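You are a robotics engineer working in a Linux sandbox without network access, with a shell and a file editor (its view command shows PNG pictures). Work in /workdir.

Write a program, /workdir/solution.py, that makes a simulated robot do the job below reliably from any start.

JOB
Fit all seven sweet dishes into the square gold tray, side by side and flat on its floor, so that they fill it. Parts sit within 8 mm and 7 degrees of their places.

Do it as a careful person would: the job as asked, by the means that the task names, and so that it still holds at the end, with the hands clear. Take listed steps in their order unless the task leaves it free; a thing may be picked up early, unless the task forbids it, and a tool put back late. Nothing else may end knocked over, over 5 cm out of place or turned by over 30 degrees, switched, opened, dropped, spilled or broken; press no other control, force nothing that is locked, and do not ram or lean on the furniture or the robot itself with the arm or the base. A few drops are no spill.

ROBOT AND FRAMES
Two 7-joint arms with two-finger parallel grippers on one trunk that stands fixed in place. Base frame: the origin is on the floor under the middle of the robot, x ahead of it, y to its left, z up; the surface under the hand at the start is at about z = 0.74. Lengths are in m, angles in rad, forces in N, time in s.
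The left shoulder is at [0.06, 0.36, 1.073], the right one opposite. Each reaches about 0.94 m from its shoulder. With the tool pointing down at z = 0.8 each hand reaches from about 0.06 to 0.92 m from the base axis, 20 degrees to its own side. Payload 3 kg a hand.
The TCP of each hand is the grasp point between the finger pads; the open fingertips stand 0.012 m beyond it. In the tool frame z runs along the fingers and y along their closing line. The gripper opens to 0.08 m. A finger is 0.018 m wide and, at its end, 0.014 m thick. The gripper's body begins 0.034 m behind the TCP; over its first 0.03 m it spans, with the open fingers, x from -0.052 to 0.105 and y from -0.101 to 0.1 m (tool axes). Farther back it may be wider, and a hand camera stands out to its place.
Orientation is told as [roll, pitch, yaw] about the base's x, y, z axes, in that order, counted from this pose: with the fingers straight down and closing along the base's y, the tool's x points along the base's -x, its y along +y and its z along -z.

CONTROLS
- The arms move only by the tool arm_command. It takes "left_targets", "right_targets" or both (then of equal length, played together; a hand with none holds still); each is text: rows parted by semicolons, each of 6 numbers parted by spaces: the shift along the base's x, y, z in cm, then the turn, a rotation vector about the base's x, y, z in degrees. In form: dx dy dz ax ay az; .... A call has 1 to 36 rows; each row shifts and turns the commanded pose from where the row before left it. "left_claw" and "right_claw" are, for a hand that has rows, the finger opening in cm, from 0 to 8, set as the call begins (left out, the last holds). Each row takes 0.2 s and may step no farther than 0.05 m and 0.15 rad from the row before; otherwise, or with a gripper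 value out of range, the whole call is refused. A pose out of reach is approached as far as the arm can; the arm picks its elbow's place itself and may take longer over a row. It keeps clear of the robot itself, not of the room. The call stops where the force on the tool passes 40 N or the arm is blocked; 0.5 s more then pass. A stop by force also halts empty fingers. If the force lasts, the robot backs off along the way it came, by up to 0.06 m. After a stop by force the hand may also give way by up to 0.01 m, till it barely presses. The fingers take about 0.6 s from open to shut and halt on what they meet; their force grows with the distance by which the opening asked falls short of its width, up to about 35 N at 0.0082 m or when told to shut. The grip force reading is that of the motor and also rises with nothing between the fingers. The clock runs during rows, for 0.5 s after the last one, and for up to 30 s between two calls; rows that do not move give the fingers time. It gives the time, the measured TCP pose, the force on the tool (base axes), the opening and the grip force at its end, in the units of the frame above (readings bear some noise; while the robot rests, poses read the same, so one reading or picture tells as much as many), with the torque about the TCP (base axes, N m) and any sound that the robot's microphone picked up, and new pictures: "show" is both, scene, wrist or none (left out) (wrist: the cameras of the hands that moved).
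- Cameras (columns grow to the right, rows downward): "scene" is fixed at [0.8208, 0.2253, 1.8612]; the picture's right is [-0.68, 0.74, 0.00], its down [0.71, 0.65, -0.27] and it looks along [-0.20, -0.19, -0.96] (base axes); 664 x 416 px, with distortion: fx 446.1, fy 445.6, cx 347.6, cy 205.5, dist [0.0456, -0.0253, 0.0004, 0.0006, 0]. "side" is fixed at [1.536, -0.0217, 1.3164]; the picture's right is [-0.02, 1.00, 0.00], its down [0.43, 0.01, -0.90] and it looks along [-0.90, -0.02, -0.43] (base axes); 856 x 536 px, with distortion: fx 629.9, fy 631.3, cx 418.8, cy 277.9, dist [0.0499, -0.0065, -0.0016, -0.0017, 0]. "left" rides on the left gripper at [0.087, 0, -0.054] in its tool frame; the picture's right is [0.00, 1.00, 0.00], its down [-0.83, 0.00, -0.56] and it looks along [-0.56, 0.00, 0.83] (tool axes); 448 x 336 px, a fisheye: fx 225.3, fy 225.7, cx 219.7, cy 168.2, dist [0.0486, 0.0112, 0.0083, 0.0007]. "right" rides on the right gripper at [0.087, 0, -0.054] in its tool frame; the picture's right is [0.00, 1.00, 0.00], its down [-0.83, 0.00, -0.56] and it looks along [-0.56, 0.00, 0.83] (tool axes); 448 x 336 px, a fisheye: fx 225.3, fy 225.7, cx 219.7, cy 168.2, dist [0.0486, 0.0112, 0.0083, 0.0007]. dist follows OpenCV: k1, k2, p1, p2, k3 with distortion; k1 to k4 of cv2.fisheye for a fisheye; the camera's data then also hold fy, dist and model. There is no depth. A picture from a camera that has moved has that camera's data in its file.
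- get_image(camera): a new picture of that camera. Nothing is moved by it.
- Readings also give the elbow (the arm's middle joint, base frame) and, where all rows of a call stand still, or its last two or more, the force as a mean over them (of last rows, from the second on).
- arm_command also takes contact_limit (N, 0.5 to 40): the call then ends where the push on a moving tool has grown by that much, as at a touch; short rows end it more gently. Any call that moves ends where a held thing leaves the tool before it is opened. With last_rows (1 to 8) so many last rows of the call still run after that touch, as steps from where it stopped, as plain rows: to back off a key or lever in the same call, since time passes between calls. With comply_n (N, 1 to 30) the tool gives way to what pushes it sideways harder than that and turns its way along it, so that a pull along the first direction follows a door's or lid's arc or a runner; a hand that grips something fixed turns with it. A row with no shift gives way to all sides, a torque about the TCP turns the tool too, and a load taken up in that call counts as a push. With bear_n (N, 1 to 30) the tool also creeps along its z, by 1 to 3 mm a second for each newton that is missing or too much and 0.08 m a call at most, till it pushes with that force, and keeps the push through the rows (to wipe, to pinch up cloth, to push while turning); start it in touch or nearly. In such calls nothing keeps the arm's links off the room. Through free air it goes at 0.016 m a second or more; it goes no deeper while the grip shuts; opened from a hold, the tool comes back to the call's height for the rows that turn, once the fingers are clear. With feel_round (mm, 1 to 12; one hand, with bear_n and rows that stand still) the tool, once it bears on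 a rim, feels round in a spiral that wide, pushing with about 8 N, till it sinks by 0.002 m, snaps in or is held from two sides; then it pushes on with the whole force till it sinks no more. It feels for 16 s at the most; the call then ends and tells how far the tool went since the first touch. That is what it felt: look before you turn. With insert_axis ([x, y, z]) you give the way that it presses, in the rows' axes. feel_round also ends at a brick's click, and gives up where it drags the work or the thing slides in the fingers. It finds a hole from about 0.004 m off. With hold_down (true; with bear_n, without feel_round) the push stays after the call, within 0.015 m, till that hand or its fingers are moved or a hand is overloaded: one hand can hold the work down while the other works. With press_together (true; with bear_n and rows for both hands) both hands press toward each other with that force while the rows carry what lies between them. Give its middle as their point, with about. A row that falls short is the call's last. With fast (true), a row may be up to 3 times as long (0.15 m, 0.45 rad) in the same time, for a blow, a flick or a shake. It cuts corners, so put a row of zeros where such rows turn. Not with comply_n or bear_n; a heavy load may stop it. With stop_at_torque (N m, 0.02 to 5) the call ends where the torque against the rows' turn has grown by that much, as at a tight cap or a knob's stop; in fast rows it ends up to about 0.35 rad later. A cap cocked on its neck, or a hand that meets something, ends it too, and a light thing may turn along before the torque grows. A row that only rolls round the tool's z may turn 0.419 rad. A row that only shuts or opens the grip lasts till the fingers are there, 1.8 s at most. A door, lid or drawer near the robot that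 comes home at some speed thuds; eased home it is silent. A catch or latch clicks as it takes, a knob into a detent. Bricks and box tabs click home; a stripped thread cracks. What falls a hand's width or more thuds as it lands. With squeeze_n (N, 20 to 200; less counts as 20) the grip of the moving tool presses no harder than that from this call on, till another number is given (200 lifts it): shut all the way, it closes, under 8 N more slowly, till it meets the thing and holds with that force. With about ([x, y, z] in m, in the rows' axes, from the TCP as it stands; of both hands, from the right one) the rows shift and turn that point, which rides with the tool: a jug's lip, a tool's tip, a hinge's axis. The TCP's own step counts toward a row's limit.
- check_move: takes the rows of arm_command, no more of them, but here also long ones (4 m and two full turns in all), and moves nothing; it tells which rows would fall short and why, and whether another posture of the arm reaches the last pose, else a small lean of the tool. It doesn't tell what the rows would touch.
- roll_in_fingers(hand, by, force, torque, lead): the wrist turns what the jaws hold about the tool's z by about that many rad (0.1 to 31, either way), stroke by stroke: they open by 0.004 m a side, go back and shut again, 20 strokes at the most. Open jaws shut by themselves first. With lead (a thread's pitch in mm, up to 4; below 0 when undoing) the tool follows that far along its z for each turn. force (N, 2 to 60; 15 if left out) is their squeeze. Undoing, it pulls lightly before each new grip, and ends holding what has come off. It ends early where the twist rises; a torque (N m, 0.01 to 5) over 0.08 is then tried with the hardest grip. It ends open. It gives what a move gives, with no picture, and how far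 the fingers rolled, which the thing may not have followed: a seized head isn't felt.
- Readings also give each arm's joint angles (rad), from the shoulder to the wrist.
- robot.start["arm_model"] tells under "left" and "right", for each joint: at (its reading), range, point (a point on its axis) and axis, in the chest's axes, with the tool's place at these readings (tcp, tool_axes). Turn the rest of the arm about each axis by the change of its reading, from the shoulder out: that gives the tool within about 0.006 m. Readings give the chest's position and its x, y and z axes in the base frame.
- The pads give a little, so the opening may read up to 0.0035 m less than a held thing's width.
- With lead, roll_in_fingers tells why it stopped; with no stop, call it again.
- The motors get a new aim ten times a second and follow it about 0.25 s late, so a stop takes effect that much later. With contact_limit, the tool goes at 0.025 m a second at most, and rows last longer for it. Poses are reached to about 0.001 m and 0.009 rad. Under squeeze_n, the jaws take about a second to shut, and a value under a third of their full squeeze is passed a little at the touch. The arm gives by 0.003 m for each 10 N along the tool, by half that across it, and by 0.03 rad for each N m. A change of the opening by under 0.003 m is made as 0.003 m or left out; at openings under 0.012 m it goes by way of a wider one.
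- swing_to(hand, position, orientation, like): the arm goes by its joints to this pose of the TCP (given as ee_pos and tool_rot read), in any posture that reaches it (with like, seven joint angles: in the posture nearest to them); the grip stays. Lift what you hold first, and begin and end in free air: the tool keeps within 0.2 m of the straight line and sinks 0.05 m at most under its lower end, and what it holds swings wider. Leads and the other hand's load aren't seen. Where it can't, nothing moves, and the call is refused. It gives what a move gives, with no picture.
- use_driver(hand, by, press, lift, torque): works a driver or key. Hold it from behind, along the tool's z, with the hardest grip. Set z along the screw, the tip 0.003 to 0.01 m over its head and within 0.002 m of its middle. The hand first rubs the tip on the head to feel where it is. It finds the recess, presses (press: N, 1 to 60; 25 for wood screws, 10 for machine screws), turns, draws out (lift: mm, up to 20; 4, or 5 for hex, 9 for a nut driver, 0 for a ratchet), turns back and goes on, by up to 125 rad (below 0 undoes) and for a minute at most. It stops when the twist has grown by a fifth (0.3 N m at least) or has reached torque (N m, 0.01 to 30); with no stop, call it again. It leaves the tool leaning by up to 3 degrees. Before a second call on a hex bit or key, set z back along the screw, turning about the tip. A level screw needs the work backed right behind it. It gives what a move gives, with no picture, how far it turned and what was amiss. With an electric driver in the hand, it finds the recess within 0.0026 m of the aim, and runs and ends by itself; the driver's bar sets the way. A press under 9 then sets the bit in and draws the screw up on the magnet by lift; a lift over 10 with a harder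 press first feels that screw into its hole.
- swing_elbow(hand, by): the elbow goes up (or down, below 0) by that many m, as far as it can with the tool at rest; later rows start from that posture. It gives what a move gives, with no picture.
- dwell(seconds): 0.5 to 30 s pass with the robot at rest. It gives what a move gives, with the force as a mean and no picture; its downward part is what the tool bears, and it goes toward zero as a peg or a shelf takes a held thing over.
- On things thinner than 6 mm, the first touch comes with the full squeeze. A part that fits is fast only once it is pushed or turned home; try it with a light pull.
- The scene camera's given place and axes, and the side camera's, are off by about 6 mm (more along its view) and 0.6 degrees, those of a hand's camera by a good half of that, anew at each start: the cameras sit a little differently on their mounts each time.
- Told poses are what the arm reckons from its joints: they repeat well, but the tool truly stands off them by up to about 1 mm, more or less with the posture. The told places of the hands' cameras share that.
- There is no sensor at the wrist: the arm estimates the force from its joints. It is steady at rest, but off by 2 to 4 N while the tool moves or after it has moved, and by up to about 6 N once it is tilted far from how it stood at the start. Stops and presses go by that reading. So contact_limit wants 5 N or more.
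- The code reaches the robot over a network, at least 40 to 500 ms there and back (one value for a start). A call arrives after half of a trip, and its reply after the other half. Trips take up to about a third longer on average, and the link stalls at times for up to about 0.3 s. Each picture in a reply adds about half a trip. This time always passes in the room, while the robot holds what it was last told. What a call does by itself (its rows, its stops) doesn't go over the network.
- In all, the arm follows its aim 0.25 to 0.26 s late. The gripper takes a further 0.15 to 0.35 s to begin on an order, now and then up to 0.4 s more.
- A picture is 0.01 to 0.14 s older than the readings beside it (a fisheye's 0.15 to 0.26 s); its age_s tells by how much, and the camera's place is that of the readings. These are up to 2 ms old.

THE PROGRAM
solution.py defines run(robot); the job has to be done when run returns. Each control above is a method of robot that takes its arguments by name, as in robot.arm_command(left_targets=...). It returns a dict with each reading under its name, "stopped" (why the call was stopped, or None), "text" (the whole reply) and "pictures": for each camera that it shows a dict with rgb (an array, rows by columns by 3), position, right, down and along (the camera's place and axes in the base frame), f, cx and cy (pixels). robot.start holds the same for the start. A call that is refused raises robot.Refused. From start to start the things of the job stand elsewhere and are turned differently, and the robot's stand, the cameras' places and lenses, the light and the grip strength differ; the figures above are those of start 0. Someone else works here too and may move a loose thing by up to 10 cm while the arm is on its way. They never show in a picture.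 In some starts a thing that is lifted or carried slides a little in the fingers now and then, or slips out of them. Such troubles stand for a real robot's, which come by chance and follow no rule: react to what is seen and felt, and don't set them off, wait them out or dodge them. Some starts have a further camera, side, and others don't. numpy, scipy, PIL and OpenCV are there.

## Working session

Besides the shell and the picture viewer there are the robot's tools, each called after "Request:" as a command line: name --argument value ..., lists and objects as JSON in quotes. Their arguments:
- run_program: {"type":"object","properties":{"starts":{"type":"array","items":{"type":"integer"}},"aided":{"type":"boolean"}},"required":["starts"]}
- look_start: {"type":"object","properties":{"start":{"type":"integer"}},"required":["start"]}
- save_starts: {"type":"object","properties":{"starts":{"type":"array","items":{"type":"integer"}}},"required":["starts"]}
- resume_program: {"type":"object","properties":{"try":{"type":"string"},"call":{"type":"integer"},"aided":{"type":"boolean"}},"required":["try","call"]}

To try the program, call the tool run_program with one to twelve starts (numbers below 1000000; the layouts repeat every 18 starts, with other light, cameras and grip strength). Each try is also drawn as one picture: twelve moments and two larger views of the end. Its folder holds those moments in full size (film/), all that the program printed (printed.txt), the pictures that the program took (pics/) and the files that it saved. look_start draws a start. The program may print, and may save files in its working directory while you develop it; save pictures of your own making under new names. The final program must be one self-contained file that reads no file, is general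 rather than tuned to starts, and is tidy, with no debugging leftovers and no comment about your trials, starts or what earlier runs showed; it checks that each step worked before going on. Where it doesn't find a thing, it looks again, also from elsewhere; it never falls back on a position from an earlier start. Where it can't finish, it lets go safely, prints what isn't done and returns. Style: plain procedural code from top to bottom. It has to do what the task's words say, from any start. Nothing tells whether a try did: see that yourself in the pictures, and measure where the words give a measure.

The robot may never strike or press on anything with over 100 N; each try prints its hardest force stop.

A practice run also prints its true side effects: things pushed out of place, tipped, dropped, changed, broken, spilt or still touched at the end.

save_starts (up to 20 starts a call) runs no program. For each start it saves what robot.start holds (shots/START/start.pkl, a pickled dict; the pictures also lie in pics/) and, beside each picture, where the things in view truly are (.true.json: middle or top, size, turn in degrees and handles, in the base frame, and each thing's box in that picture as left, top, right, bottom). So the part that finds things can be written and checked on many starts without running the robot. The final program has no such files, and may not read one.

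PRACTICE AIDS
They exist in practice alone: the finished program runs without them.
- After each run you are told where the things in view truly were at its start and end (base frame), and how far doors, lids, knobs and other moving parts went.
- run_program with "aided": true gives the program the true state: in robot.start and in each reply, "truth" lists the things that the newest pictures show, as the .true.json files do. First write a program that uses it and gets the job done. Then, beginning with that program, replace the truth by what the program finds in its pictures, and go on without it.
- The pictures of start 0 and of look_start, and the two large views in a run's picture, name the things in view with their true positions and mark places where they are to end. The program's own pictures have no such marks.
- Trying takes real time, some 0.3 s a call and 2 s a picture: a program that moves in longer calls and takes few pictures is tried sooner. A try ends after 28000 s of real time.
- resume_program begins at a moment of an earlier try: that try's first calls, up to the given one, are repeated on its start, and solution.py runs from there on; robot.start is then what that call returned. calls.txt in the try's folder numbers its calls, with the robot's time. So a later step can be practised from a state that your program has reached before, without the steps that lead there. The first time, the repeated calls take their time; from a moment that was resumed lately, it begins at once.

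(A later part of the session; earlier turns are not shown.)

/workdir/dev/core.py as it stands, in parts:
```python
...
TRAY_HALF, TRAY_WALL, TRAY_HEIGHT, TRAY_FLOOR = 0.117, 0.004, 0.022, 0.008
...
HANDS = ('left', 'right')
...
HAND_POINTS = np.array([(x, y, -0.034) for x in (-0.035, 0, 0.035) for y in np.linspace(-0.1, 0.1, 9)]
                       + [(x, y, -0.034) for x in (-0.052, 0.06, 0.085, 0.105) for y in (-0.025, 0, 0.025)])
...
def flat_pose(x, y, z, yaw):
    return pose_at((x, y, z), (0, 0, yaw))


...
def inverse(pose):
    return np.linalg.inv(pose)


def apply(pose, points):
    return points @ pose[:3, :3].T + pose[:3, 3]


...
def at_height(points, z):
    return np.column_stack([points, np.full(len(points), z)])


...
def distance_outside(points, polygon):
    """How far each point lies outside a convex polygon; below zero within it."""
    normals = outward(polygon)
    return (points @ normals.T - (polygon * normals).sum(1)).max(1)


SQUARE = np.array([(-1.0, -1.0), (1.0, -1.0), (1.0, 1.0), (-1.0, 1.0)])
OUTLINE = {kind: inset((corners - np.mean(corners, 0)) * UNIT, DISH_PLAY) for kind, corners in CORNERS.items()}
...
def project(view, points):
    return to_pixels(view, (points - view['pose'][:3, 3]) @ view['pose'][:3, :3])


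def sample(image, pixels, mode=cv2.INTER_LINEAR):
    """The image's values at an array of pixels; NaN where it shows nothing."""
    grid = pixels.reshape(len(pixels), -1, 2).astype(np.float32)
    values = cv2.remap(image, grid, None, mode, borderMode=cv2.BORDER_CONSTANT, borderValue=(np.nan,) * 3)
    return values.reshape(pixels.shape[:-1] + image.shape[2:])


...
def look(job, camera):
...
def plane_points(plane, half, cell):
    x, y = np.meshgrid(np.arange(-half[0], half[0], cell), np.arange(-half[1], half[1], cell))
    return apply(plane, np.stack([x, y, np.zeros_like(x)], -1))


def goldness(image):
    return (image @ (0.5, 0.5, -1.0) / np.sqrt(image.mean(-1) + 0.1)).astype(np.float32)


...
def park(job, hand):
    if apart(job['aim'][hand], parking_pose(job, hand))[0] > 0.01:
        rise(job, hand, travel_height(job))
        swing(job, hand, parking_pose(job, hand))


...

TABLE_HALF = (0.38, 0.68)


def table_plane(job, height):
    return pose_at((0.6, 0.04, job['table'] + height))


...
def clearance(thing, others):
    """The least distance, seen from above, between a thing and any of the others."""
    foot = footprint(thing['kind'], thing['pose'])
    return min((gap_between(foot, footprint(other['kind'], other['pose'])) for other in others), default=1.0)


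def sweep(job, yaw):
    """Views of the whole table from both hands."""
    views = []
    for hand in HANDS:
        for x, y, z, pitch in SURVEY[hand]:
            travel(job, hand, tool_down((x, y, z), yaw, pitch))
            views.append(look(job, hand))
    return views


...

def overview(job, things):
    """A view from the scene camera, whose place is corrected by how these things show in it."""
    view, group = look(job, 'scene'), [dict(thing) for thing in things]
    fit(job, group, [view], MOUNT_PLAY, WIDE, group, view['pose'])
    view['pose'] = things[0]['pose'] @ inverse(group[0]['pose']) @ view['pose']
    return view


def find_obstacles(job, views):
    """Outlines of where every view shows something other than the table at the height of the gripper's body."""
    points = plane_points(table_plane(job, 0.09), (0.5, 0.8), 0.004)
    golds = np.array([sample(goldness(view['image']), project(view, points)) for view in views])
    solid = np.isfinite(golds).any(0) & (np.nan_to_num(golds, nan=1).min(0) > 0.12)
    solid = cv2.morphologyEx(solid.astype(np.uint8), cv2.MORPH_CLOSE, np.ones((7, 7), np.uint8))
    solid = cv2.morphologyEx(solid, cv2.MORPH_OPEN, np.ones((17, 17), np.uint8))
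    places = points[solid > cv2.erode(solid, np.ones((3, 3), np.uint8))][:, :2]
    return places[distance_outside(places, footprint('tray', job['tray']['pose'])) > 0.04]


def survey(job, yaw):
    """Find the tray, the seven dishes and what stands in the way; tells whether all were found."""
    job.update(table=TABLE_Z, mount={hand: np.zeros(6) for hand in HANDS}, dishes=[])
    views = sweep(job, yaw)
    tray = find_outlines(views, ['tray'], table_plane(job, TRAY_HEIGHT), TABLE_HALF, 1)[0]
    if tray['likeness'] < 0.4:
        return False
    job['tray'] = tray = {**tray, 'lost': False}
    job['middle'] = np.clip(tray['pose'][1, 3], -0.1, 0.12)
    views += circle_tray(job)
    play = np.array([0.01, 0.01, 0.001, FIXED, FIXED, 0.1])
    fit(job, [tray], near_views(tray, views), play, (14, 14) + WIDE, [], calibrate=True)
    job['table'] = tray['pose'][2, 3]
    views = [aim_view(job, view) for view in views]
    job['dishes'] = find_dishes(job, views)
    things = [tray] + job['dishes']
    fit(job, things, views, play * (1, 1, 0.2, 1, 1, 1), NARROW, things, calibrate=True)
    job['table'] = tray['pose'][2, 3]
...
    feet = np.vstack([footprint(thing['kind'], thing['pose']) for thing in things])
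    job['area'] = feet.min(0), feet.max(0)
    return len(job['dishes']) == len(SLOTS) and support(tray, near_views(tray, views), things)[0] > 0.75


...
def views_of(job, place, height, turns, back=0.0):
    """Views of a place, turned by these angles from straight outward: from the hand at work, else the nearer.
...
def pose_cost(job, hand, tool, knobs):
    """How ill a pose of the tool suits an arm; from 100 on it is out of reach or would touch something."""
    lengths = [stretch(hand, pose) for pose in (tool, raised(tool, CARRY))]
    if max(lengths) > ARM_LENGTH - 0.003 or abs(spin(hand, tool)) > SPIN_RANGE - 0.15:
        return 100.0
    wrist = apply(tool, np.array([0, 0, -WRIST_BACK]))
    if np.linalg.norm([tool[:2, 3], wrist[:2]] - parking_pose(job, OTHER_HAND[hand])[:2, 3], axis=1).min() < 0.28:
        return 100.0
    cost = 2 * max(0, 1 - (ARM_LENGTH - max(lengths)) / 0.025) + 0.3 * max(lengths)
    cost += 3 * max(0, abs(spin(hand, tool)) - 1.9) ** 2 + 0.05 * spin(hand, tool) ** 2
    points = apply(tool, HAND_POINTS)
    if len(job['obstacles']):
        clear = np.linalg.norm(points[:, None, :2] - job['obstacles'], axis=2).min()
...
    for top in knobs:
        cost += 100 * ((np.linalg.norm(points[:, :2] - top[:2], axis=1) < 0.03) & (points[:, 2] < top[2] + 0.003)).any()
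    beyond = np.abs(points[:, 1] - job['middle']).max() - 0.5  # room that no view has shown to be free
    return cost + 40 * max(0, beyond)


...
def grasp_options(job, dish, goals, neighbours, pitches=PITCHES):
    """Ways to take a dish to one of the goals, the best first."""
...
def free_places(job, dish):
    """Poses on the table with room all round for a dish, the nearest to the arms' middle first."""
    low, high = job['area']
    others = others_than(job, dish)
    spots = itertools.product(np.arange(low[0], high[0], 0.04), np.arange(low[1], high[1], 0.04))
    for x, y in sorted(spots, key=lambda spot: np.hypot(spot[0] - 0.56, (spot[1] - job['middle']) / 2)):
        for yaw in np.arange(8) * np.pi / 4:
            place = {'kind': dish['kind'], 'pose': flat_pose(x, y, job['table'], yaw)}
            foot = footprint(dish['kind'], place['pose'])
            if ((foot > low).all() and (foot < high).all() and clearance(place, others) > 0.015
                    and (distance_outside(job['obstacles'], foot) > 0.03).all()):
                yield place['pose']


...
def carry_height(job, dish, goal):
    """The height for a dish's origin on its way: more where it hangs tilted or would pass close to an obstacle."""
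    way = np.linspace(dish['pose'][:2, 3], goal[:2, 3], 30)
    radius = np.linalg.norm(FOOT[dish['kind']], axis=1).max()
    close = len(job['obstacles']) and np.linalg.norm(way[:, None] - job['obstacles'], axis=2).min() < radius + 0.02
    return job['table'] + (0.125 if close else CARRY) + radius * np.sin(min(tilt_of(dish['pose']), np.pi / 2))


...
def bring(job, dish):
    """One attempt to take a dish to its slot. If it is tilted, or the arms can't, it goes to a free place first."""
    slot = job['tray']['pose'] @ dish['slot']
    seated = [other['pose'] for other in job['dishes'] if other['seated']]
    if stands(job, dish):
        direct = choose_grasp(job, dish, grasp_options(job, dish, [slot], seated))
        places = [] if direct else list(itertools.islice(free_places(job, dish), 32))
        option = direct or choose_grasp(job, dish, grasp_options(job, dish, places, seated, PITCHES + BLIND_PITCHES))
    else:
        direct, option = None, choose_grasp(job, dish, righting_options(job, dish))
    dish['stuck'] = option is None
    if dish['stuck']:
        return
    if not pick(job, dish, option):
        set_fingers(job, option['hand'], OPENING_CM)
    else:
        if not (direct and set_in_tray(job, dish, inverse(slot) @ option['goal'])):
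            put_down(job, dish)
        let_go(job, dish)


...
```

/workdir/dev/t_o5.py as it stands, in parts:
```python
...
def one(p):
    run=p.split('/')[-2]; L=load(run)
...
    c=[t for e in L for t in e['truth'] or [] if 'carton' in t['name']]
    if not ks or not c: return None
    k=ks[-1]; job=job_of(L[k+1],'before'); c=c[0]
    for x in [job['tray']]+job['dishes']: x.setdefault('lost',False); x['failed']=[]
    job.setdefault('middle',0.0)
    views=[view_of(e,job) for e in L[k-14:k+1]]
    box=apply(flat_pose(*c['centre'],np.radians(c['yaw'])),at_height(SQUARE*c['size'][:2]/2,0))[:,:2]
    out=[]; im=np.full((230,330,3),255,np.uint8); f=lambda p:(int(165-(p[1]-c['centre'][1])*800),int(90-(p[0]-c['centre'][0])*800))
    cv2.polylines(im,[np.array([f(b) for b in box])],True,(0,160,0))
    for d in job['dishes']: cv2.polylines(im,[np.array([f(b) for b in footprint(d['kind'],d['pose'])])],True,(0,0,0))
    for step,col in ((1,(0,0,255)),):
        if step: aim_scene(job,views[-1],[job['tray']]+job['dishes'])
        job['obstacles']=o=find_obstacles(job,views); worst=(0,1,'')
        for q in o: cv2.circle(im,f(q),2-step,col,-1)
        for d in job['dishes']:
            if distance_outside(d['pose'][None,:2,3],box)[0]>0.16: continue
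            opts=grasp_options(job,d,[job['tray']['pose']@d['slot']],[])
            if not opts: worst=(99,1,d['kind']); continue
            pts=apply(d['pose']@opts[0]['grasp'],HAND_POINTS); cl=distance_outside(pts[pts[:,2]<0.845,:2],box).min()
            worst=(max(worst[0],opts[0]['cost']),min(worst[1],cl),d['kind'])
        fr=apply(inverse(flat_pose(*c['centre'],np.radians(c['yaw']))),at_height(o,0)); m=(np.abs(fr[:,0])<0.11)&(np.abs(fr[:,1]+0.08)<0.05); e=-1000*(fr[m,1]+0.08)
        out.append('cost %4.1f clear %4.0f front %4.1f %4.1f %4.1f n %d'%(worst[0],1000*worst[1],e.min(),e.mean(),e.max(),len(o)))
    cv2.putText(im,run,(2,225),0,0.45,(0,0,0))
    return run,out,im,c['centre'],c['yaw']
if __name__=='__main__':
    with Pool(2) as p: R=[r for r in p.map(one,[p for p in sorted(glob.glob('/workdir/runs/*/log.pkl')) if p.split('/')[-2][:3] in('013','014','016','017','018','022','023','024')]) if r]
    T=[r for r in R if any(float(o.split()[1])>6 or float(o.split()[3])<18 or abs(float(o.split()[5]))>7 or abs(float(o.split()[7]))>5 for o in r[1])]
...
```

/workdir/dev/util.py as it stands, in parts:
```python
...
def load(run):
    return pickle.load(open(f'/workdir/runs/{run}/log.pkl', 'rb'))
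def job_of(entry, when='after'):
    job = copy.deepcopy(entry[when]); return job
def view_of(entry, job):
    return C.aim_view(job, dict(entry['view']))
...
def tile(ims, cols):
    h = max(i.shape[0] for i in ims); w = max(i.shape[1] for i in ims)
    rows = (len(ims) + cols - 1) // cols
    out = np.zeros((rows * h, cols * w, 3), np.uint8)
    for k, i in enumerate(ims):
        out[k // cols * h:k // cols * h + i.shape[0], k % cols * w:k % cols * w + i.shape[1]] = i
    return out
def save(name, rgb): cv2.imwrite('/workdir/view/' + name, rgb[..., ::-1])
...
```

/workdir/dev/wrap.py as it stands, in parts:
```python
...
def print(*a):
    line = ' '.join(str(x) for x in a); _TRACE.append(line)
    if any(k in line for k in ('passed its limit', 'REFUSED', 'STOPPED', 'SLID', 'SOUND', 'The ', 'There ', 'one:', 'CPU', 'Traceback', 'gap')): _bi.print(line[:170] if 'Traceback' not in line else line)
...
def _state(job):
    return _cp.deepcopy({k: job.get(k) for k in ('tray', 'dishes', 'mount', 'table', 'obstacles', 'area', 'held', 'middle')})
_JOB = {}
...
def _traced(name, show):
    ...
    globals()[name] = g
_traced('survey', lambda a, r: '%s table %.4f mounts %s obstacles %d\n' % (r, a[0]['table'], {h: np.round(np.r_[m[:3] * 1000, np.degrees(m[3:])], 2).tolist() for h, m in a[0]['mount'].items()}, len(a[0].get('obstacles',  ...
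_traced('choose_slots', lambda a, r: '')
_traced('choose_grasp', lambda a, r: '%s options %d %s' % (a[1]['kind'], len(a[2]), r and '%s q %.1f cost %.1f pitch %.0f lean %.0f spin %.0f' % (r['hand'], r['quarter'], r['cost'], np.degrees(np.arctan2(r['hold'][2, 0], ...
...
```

View /workdir/view/a.png

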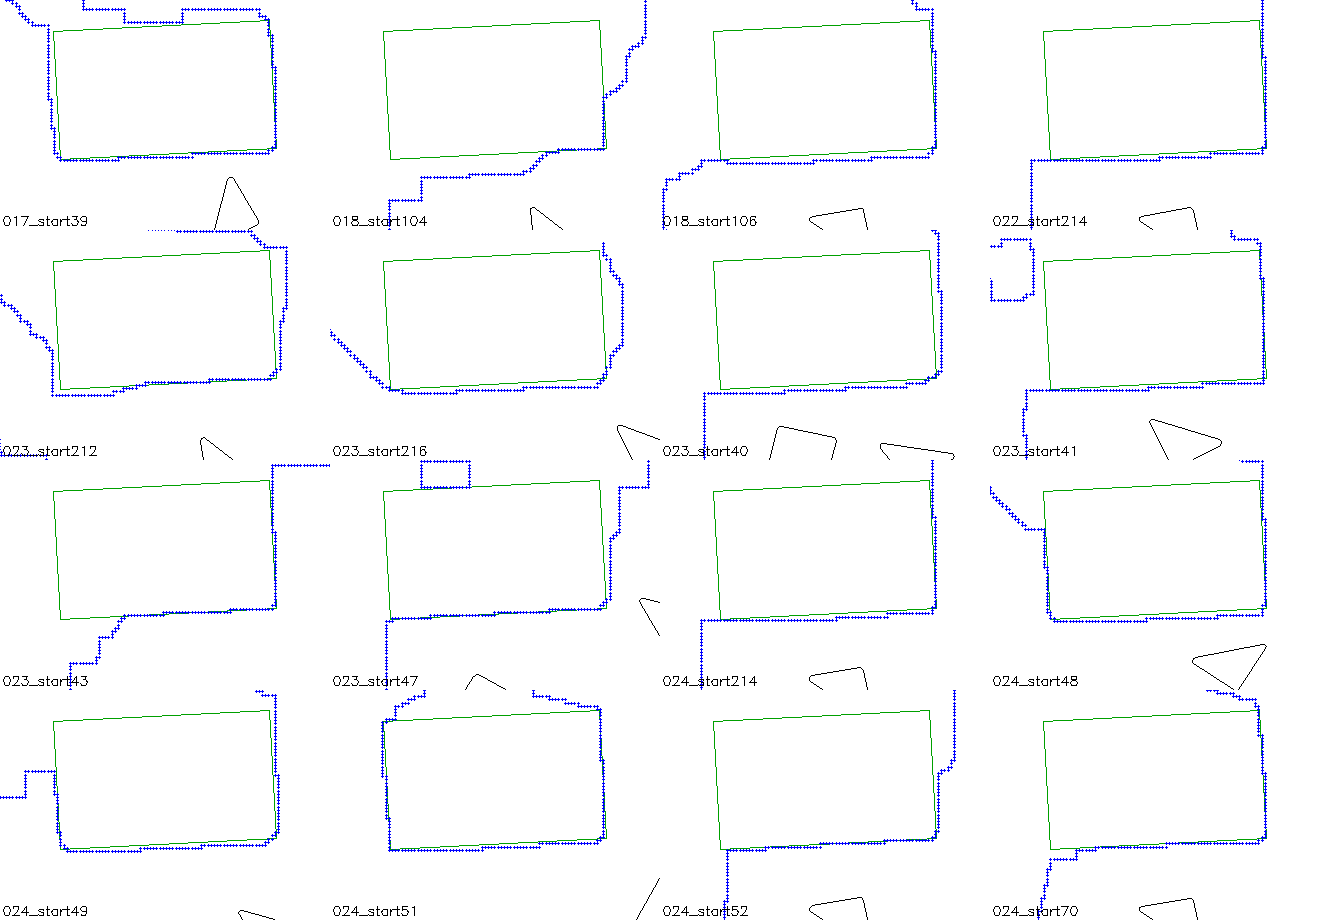

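```bash
cd /workdir/dev; grep -n "obstacles" core.py wrap.py; python - <<'EOF'
s=open('core.py').read()
old=s[s.index("def find_obstacles"):s.index("def survey")]
new='''def map_obstacles(job, views):
    """Add views to the map of obstacles: where none shows the table at the height of the gripper's body."""
    job['map views'] += views
    points = plane_points(table_plane(job, 0.09), MAP_HALF, MAP_CELL)
    golds = np.array([sample(goldness(view['image']), project(view, points)) for view in job['map views']])
    solid = np.isfinite(golds).any(0) & (np.nan_to_num(golds, nan=1).min(0) > 0.12)
    solid = cv2.morphologyEx(solid.astype(np.uint8), cv2.MORPH_CLOSE, np.ones((7, 7), np.uint8))
    solid = cv2.morphologyEx(solid, cv2.MORPH_OPEN, np.ones((17, 17), np.uint8))
    solid[np.abs(apply(inverse(job['tray']['pose']), points)[..., :2]).max(2) < TRAY_HALF + 0.04] = 0
    job['map'] = MAP_CELL * cv2.distanceTransform(1 - solid, cv2.DIST_L2, 5)


def room_round(job, points):
    """The least distance, seen from above, between any of these points and an obstacle."""
    columns, rows = ((points[:, :2] - table_plane(job, 0)[:2, 3] + MAP_HALF) / MAP_CELL).round().astype(int).T
    return job['map'][rows.clip(0, len(job['map']) - 1), columns.clip(0, len(job['map'][0]) - 1)].min()


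'''
s=s.replace(old,new)
s=s.replace("TABLE_HALF = (0.38, 0.68)\n","TABLE_HALF = (0.38, 0.68)\nMAP_HALF, MAP_CELL = (0.5, 0.8), 0.004\n")
s=s.replace("    job['obstacles'] = find_obstacles(job, views + [overview(job, things)])\n","    job['map views'] = views\n    map_obstacles(job, [overview(job, things)])\n")
s=s.replace('''    if len(job['obstacles']):
        clear = np.linalg.norm(points[:, None, :2] - job['obstacles'], axis=2).min()
        cost += 10 * max(0, 1 - clear / 0.04) ** 2 + 100 * (clear < 0.005)
''','''    room = room_round(job, points)
    cost += 10 * max(0, 1 - room / 0.04) ** 2 + 100 * (room < 0.003)
''')
s=s.replace('''            if ((foot > low).all() and (foot < high).all() and clearance(place, others) > 0.015
                    and (distance_outside(job['obstacles'], foot) > 0.03).all()):
''','''            if ((foot > low).all() and (foot < high).all() and clearance(place, others) > 0.015
                    and room_round(job, np.linspace(foot, np.roll(foot, 1, 0), 8).reshape(-1, 2)) > 0.03):
''')
s=s.replace("    close = len(job['obstacles']) and np.linalg.norm(way[:, None] - job['obstacles'], axis=2).min() < radius + 0.02\n","    close = room_round(job, way) < radius + 0.02\n")
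s=s.replace('''    dish['stuck'] = option is None
    if dish['stuck']:
''','''    if option is None and not dish['stuck']:  # seen from all round, an obstacle may prove to leave more room
        map_obstacles(job, views_of(job, dish['pose'][:3, 3], 0.21, (-3.0, -1.5, 1.5)))
    dish['stuck'] = option is None
    if dish['stuck']:
''')
open('core.py','w').write(s)
s=open('wrap.py').read()
s=s.replace("'obstacles', 'area'","'area'").replace("obstacles %d","map %d").replace("len(a[0].get('obstacles', []))","len(a[0].get('map', []))")
open('wrap.py','w').write(s)
EOF
cat > t_o6.py <<'EOF'
from util import *
from core import *
import core, glob, warnings; warnings.simplefilter('ignore')
from multiprocessing import Pool
cv2.setNumThreads(1)
def one(p):
    run=p.split('/')[-2]; L=load(run)
    ks=[i for i,e in enumerate(L) if e['who'] in('survey','overview')]
    c=[t for e in L for t in e['truth'] or [] if 'carton' in t['name']]
    if not ks or not c: return None
    k=ks[-1]; job=job_of(L[k+1],'before'); c=c[0]
    for x in [job['tray']]+job['dishes']: x.setdefault('lost',False); x['failed']=[]
    job.setdefault('middle',0.0)
    views=[view_of(e,job) for e in L[k-14:k+1]]
    core.look=lambda job,cam: views[-1]
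    job['map views']=views[:-1]; v=overview(job,[job['tray']]+job['dishes']); map_obstacles(job,[v])
    P=flat_pose(*c['centre'],np.radians(c['yaw']))
    box=apply(P,at_height(SQUARE*c['size'][:2]/2,0))[:,:2]
    worst=(0,1,'')
    for d in job['dishes']:
        if distance_outside(d['pose'][None,:2,3],box)[0]>0.16: continue
        opts=grasp_options(job,d,[job['tray']['pose']@d['slot']],[])
        if not opts: worst=(99,1,d['kind']); continue
        pts=apply(d['pose']@opts[0]['grasp'],HAND_POINTS); cl=distance_outside(pts[pts[:,2]<0.845,:2],box).min()
        worst=(max(worst[0],opts[0]['cost']),min(worst[1],cl),d['kind'])
    e=np.array([30-1000*room_round(job,apply(P,np.array([[x,-0.11,0]]))) for x in np.linspace(-0.11,0.11,12)])
    im=v['rgb'].copy()
    pts=plane_points(table_plane(job,0.09),MAP_HALF,MAP_CELL)[(job['map']>0)&(job['map']<0.005)]
    for q in project(v,pts): cv2.circle(im,tuple(q.round().astype(int)),0,(255,0,0),-1)
    for t in [job['tray']]+job['dishes']: cv2.polylines(im,[project(v,apply(t['pose'],at_height(OUTLINE[t['kind']],0.025))).round().astype(np.int32)],True,(0,255,0))
    cv2.putText(im,run,(2,20),0,0.6,(255,255,255))
    return run,worst,e,im
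if __name__=='__main__':
    with Pool(2) as p: R=[r for r in p.map(one,[p for p in sorted(glob.glob('/workdir/runs/*/log.pkl')) if p.split('/')[-2][:3] in('013','014','016','017','018','022','023','024')]) if r]
    T=[r for r in R if r[1][0]>6 or r[1][1]<0.016 or r[2].max()>12 or r[2].min()<-5]
    for r in T: print(r[0],'cost %4.1f clear %4.0f'%(r[1][0],r[1][1]*1000),r[1][2],'front',r[2].min().round(),r[2].mean().round(),r[2].max().round())
    save('a.png',tile([cv2.resize(r[3],(664,416)) for r in sorted(T,key=lambda r:-r[2].mean())[:6]],2))
EOF
time OMP_NUM_THREADS=1 python t_o6.py
```

```text
core.py:797:def find_obstacles(job, views):
core.py:826:    job['obstacles'] = find_obstacles(job, views + [overview(job, things)])
core.py:1035:    if len(job['obstacles']):
core.py:1036:        clear = np.linalg.norm(points[:, None, :2] - job['obstacles'], axis=2).min()
core.py:1155:                    and (distance_outside(job['obstacles'], foot) > 0.03).all()):
core.py:1165:    close = len(job['obstacles']) and np.linalg.norm(way[:, None] - job['obstacles'], axis=2).min() < radius + 0.02
wrap.py:14:    return _cp.deepcopy({k: job.get(k) for k in ('tray', 'dishes', 'mount', 'table', 'obstacles', 'area', 'held', 'middle')})
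wrap.py:58:_traced('survey', lambda a, r: '%s table %.4f mounts %s obstacles %d\n' % (r, a[0]['table'], {h: np.round(np.r_[m[:3] * 1000, np.degrees(m[3:])], 2).tolist() for h, m in a[0]['mount'].items()}, len(a[0].get('obstacles', []))) + '\n'.join('   %s %s like %.2f sup %.2f' % (d['kind'], _fmt(d['pose']), d.get('likeness', 0), d.get('support', 0)) for d in [a[0].get('tray')] + a[0]['dishes'] if d))
013_start10 cost 12.6 clear   49 small front -2.0 10.0 22.0
013_start11 cost 10.8 clear   21 small front -2.0 -1.0 2.0
013_start15 cost  0.5 clear   48 large front 14.0 17.0 18.0
013_start16 cost  8.8 clear    9 small front -2.0 -1.0 2.0
013_start5 cost 99.0 clear 1000 small front -2.0 8.0 22.0
014_start18 cost  2.4 clear   30 small front -2.0 2.0 17.0
014_start19 cost  1.6 clear   23 small front -2.0 3.0 26.0
014_start20 cost 16.9 clear   13 small front 2.0 3.0 6.0
014_start21 cost  2.9 clear   19 small front -2.0 6.0 26.0
014_start23 cost  7.6 clear   16 small front 2.0 7.0 18.0
016_start27 cost 11.7 clear   23 small front -2.0 9.0 30.0
016_start28 cost  4.1 clear   50 small front 9.0 10.0 13.0
016_start29 cost 10.8 clear   32 small front -2.0 1.0 2.0
017_start32 cost  5.5 clear   14 small front 2.0 14.0 26.0
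017_start33 cost  0.6 clear   86 large front 2.0 14.0 30.0
017_start34 cost 10.9 clear    2 small front -2.0 9.0 18.0
017_start38 cost 18.3 clear   14 small front -2.0 1.0 2.0
018_start104 cost  5.4 clear   19 small front -2.0 19.0 30.0
018_start106 cost 14.6 clear   12 small front 6.0 9.0 10.0
022_start214 cost 12.0 clear   11 small front 2.0 5.0 8.0
023_start40 cost  7.5 clear   35 small front 6.0 8.0 10.0
023_start41 cost  7.6 clear   16 small front 2.0 5.0 6.0
023_start43 cost  0.0 clear 1000  front -2.0 8.0 30.0
023_start45 cost  2.9 clear   19 small front -6.0 -2.0 2.0
023_start47 cost 10.8 clear   22 small front -2.0 -0.0 2.0
024_start214 cost 12.0 clear   10 small front 2.0 6.0 10.0
024_start48 cost  7.6 clear   22 small front 6.0 7.0 10.0
024_start52 cost 10.3 clear   10 small front 2.0 3.0 14.0
024_start70 cost 10.3 clear   11 small front 2.0 5.0 14.0
real	0m12.531s
user	0m22.151s
sys	0m0.658s
```

View /workdir/view/a.png

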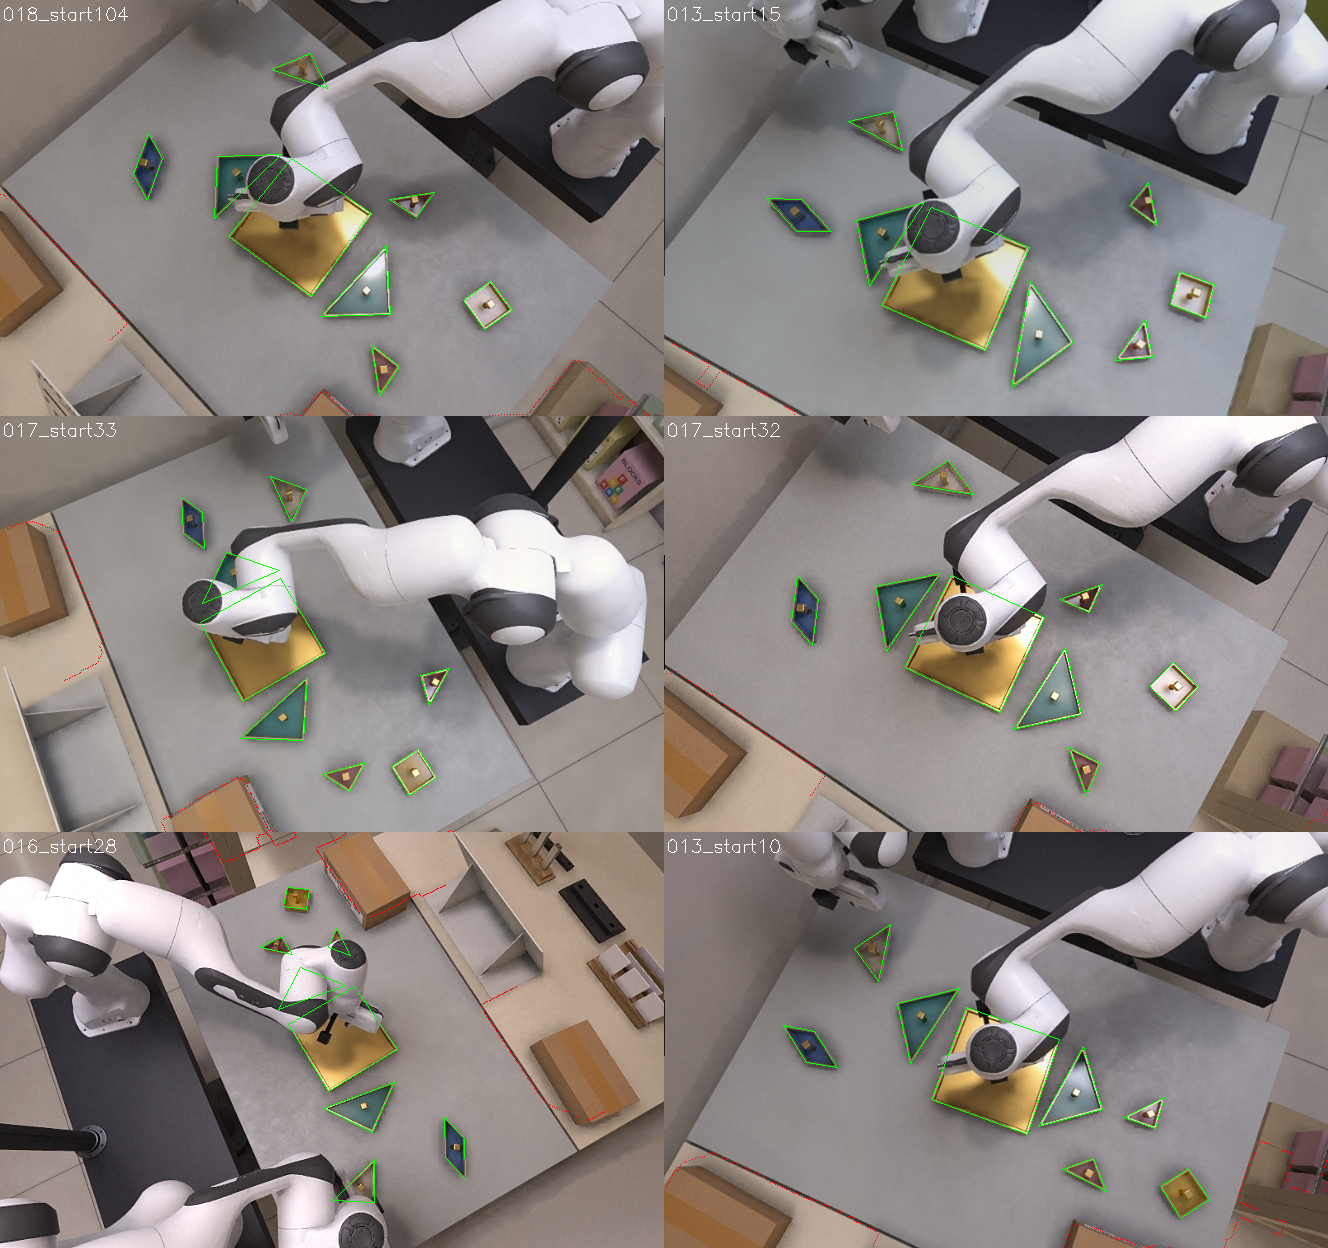

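```bash
cd /workdir/dev; python - <<'EOF'
s=open('core.py').read()
s=s.replace("100 * (room < 0.003)","100 * (room < 0.006)")
s=s.replace('''    view, group = look(job, 'scene'), [dict(thing) for thing in things]
''','''    for hand in HANDS:
        park(job, hand)
    view, group = look(job, 'scene'), [dict(thing) for thing in things]
''')
open('core.py','w').write(s)
s=open('wrap.py').read()
if "map_obstacles" not in s:
    s=s.replace("_traced('choose_slots'","""def _front(job):
    c = [t for e in _LOG for t in e['truth'] or [] if 'carton' in t['name']]
    if not c: return 'no carton'
    P = flat_pose(*c[0]['centre'], np.radians(c[0]['yaw']))
    return 'gap front %s' % [round(30 - 1000 * float(room_round(job, apply(P, np.array([[x, -0.11, 0]]))))) for x in np.linspace(-0.11, 0.11, 8)]
_traced('map_obstacles', lambda a, r: _front(a[0]))
_traced('choose_slots'""")
open('wrap.py','w').write(s)
EOF
OMP_NUM_THREADS=1 python t_o6.py | grep -v "cost  [0-5]"; cd ..; cat dev/core.py dev/wrap.py > solution.py; python -c "import solution"
```

```text
multiprocessing.pool.RemoteTraceback: 
"""
Traceback (most recent call last):
  File "/workdir/dev/t_o6.py", line 16, in one
    job['map views']=views[:-1]; v=overview(job,[job['tray']]+job['dishes']); map_obstacles(job,[v])
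                                   ~~~~~~~~^^^^^^^^^^^^^^^^^^^^^^^^^^^^^^^^^
  File "/workdir/dev/core.py", line 793, in overview
    park(job, hand)
    ~~~~^^^^^^^^^^^
  File "/workdir/dev/core.py", line 712, in park
    if apart(job['aim'][hand], parking_pose(job, hand))[0] > 0.01:
             ~~~^^^^^^^
KeyError: 'aim'
"""

The above exception was the direct cause of the following exception:

Traceback (most recent call last):
  File "/workdir/dev/t_o6.py", line 34, in <module>
    with Pool(2) as p: R=[r for r in p.map(one,[p for p in sorted(glob.glob('/workdir/runs/*/log.pkl')) if p.split('/')[-2][:3] in('013','014','016','017','018','022','023','024')]) if r]
                                     ~~~~~^^^^^^^^^^^^^^^^^^^^^^^^^^^^^^^^^^^^^^^^^^^^^^^^^^^^^^^^^^^^^^^^^^^^^^^^^^^^^^^^^^^^^^^^^^^^^^^^^^^^^^^^^^^^^^^^^^^^^^^^^^^^^^^^^^^^^^^^^^^
KeyError: 'aim'
```

Request:
run_program --starts '[48,5,34,52,27,38,106,104]' --aided true

```text
start 48: the program ran to its end; ended at 417 s after 232 calls; force stops 0; side effects: none; picture: runs/025_start48/film.png
truly, at the start (base frame, m): gold sweet tray middle [0.639, 0.046, 0.751], turned -174.0 degrees; large teal dish middle [0.656, 0.256, 0.767], turned 2.0 degrees; large teal dish middle [0.641, -0.174, 0.767], turned -2.0 degrees; cream dish middle [0.59, -0.362, 0.767], turned 73.0 degrees; slanted blue dish middle [0.874, -0.168, 0.767], turned -131.0 degrees; small pink dish middle [0.799, 0.372, 0.767], turned 102.0 degrees; square yellow dish middle [0.537, 0.52, 0.767], turned -41.0 degrees; small pink dish middle [0.544, 0.361, 0.767], turned -3.0 degrees
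truly, at the end (base frame, m): gold sweet tray middle [0.639, 0.046, 0.751], turned -174.0 degrees; large teal dish middle [0.634, 0.103, 0.775], turned -174.0 degrees; large teal dish middle [0.697, 0.052, 0.775], turned 96.0 degrees; cream dish middle [0.566, -0.046, 0.775], turned 141.0 degrees; slanted blue dish middle [0.553, 0.065, 0.775], turned -85.0 degrees; small pink dish middle [0.704, -0.032, 0.775], turned 6.0 degrees; square yellow dish middle [0.645, -0.009, 0.775], turned -129.0 degrees; small pink dish middle [0.61, 0.044, 0.775], turned -85.0 degrees
map_obstacles 0.1s gap front [6, 6, 6, 10, 6, 10, 6, 6]
The large dish slipped out of the fingers.
The slanted dish slipped out of the fingers.
    grip slanted 1.00 n 122 starts 1 d [-0.4  0.3 -1. ] [-0.3 -1.7 -0. ] SLID
Done: all seven dishes lie flat in the tray, side by side.
CPU 32 s elbow (-0.3512, 199.1)

start 5: the program ran to its end; ended at 390 s after 213 calls; force stops 0; side effects: none; picture: runs/025_start5/film.png
truly, at the start (base frame, m): gold sweet tray middle [0.516, 0.107, 0.751], turned 11.0 degrees; large teal dish middle [0.654, 0.329, 0.767], turned -9.0 degrees; large teal dish middle [0.677, -0.128, 0.767], turned 173.0 degrees; cream dish middle [0.461, -0.301, 0.767], turned -111.0 degrees; slanted blue dish middle [0.638, -0.238, 0.767], turned 2.0 degrees; small pink dish middle [0.739, 0.487, 0.767], turned 73.0 degrees; square yellow dish middle [0.579, 0.55, 0.767], turned 90.0 degrees; small pink dish middle [0.465, 0.495, 0.767], turned 55.0 degrees
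truly, at the end (base frame, m): gold sweet tray middle [0.516, 0.107, 0.751], turned 11.0 degrees; large teal dish middle [0.505, 0.163, 0.775], turned -169.0 degrees; large teal dish middle [0.46, 0.097, 0.775], turned -79.0 degrees; cream dish middle [0.612, 0.041, 0.775], turned -124.0 degrees; slanted blue dish middle [0.505, 0.019, 0.775], turned 11.0 degrees; small pink dish middle [0.588, 0.178, 0.775], turned 101.0 degrees; square yellow dish middle [0.57, 0.117, 0.775], turned -34.0 degrees; small pink dish middle [0.522, 0.078, 0.775], turned 10.0 degrees
map_obstacles 0.1s gap front [18, 22, 19, 2, 2, -2, 2, 2]
    grip medium 1.00 n 84 starts 1 d [-0.4  0.3 -1.9] [-0.3  0.2  0. ] SLID
Done: all seven dishes lie flat in the tray, side by side.
CPU 29 s elbow (-0.3511, 27.6)

start 34: the program ran to its end; ended at 377 s after 197 calls; force stops 0; side effects: none; picture: runs/025_start34/film.png
truly, at the start (base frame, m): gold sweet tray middle [0.638, 0.044, 0.751], turned 99.0 degrees; large teal dish middle [0.623, 0.264, 0.767], turned 0.0 degrees; large teal dish middle [0.546, -0.205, 0.767], turned 154.0 degrees; cream dish middle [0.529, -0.434, 0.767], turned 178.0 degrees; slanted blue dish middle [0.769, -0.291, 0.767], turned -52.0 degrees; small pink dish middle [0.731, 0.438, 0.767], turned -125.0 degrees; square yellow dish middle [0.621, 0.479, 0.767], turned -170.0 degrees; small pink dish middle [0.372, 0.386, 0.767], turned -142.0 degrees
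truly, at the end (base frame, m): gold sweet tray middle [0.638, 0.044, 0.751], turned 99.0 degrees; large teal dish middle [0.693, 0.052, 0.775], turned 99.0 degrees; large teal dish middle [0.646, -0.013, 0.775], turned 9.0 degrees; cream dish middle [0.544, 0.113, 0.775], turned 54.0 degrees; slanted blue dish middle [0.654, 0.131, 0.775], turned 9.0 degrees; small pink dish middle [0.564, -0.025, 0.775], turned -81.0 degrees; square yellow dish middle [0.582, 0.036, 0.775], turned 54.0 degrees; small pink dish middle [0.634, 0.072, 0.775], turned -171.0 degrees
map_obstacles 0.2s gap front [14, 18, 18, 18, 4, 0, 2, 2]
    grip large 1.00 n 202 starts 1 d [0.4 0.2 1. ] [-0.1 -1.5 -0.1] SLID
Done: all seven dishes lie flat in the tray, side by side.
CPU 29 s elbow (-0.3789, 180.7)

start 52: the program ran to its end; ended at 353 s after 209 calls; force stops 0; side effects: none; picture: runs/025_start52/film.png
truly, at the start (base frame, m): gold sweet tray middle [0.638, 0.044, 0.751], turned 99.0 degrees; large teal dish middle [0.624, 0.264, 0.767], turned 0.0 degrees; large teal dish middle [0.546, -0.205, 0.767], turned 154.0 degrees; cream dish middle [0.529, -0.434, 0.767], turned 178.0 degrees; slanted blue dish middle [0.769, -0.291, 0.767], turned -52.0 degrees; small pink dish middle [0.731, 0.438, 0.767], turned -126.0 degrees; square yellow dish middle [0.621, 0.479, 0.767], turned -170.0 degrees; small pink dish middle [0.372, 0.386, 0.767], turned -142.0 degrees
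truly, at the end (base frame, m): gold sweet tray middle [0.638, 0.044, 0.751], turned 99.0 degrees; large teal dish middle [0.629, 0.101, 0.775], turned -171.0 degrees; large teal dish middle [0.581, 0.035, 0.775], turned -81.0 degrees; cream dish middle [0.733, -0.025, 0.775], turned -127.0 degrees; slanted blue dish middle [0.623, -0.043, 0.775], turned 8.0 degrees; small pink dish middle [0.712, 0.112, 0.775], turned 99.0 degrees; square yellow dish middle [0.693, 0.053, 0.775], turned 54.0 degrees; small pink dish middle [0.643, 0.015, 0.775], turned 9.0 degrees
map_obstacles 0.1s gap front [14, 6, 2, 2, 2, 2, 4, 2]
The slanted dish is no longer seen where it was.
Done: all seven dishes lie flat in the tray, side by side.
CPU 32 s elbow (-0.378, 161.4)

start 27: the program ran to its end; ended at 324 s after 198 calls; force stops 0; side effects: none; picture: runs/025_start27/film.png
truly, at the start (base frame, m): gold sweet tray middle [0.536, 0.054, 0.751], turned 82.0 degrees; large teal dish middle [0.638, 0.305, 0.767], turned -2.0 degrees; large teal dish middle [0.504, -0.192, 0.767], turned -157.0 degrees; cream dish middle [0.569, -0.377, 0.767], turned 132.0 degrees; slanted blue dish middle [0.772, -0.401, 0.767], turned 178.0 degrees; small pink dish middle [0.747, 0.45, 0.767], turned -9.0 degrees; square yellow dish middle [0.612, 0.452, 0.767], turned 32.0 degrees; small pink dish middle [0.414, 0.466, 0.767], turned 47.0 degrees; sweet set carton middle [0.9, 0.47, 0.79], turned -87.0 degrees
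truly, at the end (base frame, m): gold sweet tray middle [0.536, 0.054, 0.751], turned 82.0 degrees; large teal dish middle [0.543, 0.11, 0.775], turned 172.0 degrees; large teal dish middle [0.48, 0.062, 0.775], turned -98.0 degrees; cream dish middle [0.607, -0.039, 0.775], turned -143.0 degrees; slanted blue dish middle [0.498, -0.025, 0.775], turned -8.0 degrees; small pink dish middle [0.532, 0.025, 0.775], turned -7.0 degrees; square yellow dish middle [0.591, 0.047, 0.775], turned 37.0 degrees; small pink dish middle [0.629, 0.098, 0.775], turned 82.0 degrees
map_obstacles 0.1s gap front [30, 30, 16, -2, 2, 0, 2, 2]
Done: all seven dishes lie flat in the tray, side by side.
CPU 28 s elbow (-0.3551, 154.4)

start 38: the program ran to its end; ended at 370 s after 209 calls; force stops 0; side effects: none; picture: runs/025_start38/film.png
truly, at the start (base frame, m): gold sweet tray middle [0.62, 0.112, 0.751], turned -89.0 degrees; large teal dish middle [0.593, 0.314, 0.767], turned -3.0 degrees; large teal dish middle [0.619, -0.117, 0.767], turned -179.0 degrees; cream dish middle [0.475, -0.27, 0.767], turned -93.0 degrees; slanted blue dish middle [0.799, -0.283, 0.767], turned -71.0 degrees; small pink dish middle [0.87, 0.313, 0.767], turned 106.0 degrees; square yellow dish middle [0.685, 0.538, 0.767], turned -28.0 degrees; small pink dish middle [0.504, 0.503, 0.767], turned -58.0 degrees; sweet set carton middle [0.9, 0.52, 0.79], turned -87.0 degrees
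truly, at the end (base frame, m): gold sweet tray middle [0.62, 0.112, 0.751], turned -89.0 degrees; large teal dish middle [0.563, 0.113, 0.775], turned -89.0 degrees; large teal dish middle [0.621, 0.17, 0.775], turned -179.0 degrees; cream dish middle [0.703, 0.03, 0.775], turned -135.0 degrees; slanted blue dish middle [0.592, 0.027, 0.775], turned 0.0 degrees; small pink dish middle [0.618, 0.081, 0.775], turned 1.0 degrees; square yellow dish middle [0.674, 0.112, 0.775], turned -134.0 degrees; small pink dish middle [0.704, 0.168, 0.775], turned 90.0 degrees
map_obstacles 0.2s gap front [-2, 2, 2, 0, 2, 2, 2, 2]
The large dish is no longer seen where it was.
Done: all seven dishes lie flat in the tray, side by side.
CPU 30 s elbow (-0.3521, 25.6)

start 106: the program ran to its end; ended at 326 s after 197 calls; force stops 0; side effects: none; picture: runs/025_start106/film.png
truly, at the start (base frame, m): gold sweet tray middle [0.638, 0.044, 0.751], turned 99.0 degrees; large teal dish middle [0.623, 0.264, 0.767], turned 0.0 degrees; large teal dish middle [0.546, -0.205, 0.767], turned 154.0 degrees; cream dish middle [0.529, -0.434, 0.767], turned 178.0 degrees; slanted blue dish middle [0.769, -0.291, 0.767], turned -52.0 degrees; small pink dish middle [0.731, 0.438, 0.767], turned -125.0 degrees; square yellow dish middle [0.621, 0.479, 0.767], turned -170.0 degrees; small pink dish middle [0.372, 0.386, 0.767], turned -142.0 degrees; sweet set carton middle [0.9, 0.47, 0.79], turned -87.0 degrees
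truly, at the end (base frame, m): gold sweet tray middle [0.638, 0.044, 0.751], turned 99.0 degrees; large teal dish middle [0.629, 0.1, 0.775], turned -171.0 degrees; large teal dish middle [0.581, 0.037, 0.775], turned -81.0 degrees; cream dish middle [0.732, -0.026, 0.775], turned -127.0 degrees; slanted blue dish middle [0.623, -0.043, 0.775], turned 9.0 degrees; small pink dish middle [0.713, 0.11, 0.775], turned 99.0 degrees; square yellow dish middle [0.693, 0.052, 0.775], turned 54.0 degrees; small pink dish middle [0.641, 0.014, 0.775], turned 9.0 degrees
map_obstacles 0.2s gap front [6, 10, 10, 6, 10, 10, 10, 10]
Done: all seven dishes lie flat in the tray, side by side.
CPU 28 s elbow (-0.3778, 158.5)

start 104: the program ran to its end; ended at 348 s after 211 calls; force stops 0; side effects: none; picture: runs/025_start104/film.png
truly, at the start (base frame, m): gold sweet tray middle [0.658, -0.002, 0.751], turned -83.0 degrees; large teal dish middle [0.667, 0.227, 0.767], turned 0.0 degrees; large teal dish middle [0.673, -0.21, 0.767], turned 179.0 degrees; cream dish middle [0.359, -0.281, 0.767], turned 113.0 degrees; slanted blue dish middle [0.802, -0.366, 0.767], turned -150.0 degrees; small pink dish middle [0.756, 0.35, 0.767], turned 52.0 degrees; square yellow dish middle [0.507, 0.423, 0.767], turned 167.0 degrees; small pink dish middle [0.447, 0.159, 0.767], turned -37.0 degrees
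truly, at the end (base frame, m): gold sweet tray middle [0.658, -0.002, 0.751], turned -83.0 degrees; large teal dish middle [0.651, 0.055, 0.775], turned -173.0 degrees; large teal dish middle [0.601, -0.009, 0.775], turned -83.0 degrees; cream dish middle [0.751, -0.074, 0.775], turned -128.0 degrees; slanted blue dish middle [0.641, -0.089, 0.775], turned -173.0 degrees; small pink dish middle [0.661, -0.031, 0.775], turned 8.0 degrees; square yellow dish middle [0.713, 0.004, 0.775], turned 52.0 degrees; small pink dish middle [0.736, 0.063, 0.775], turned 97.0 degrees
map_obstacles 0.2s gap front [30, 26, 24, 26, 26, 21, 1, -2]
The large dish is no longer seen where it was.
Done: all seven dishes lie flat in the tray, side by side.
CPU 35 s elbow (-0.353, 1.2)
```

```bash
cd /workdir; cat dev/core.py dev/wrap.py > solution.py; cat >> solution.py <<'EOF'

_mo = map_obstacles
def map_obstacles(job, views):
    _mo(job, [v for v in views if v['camera'] != 'scene'])
EOF
python -c "import solution"
```

```text
(no output)
```

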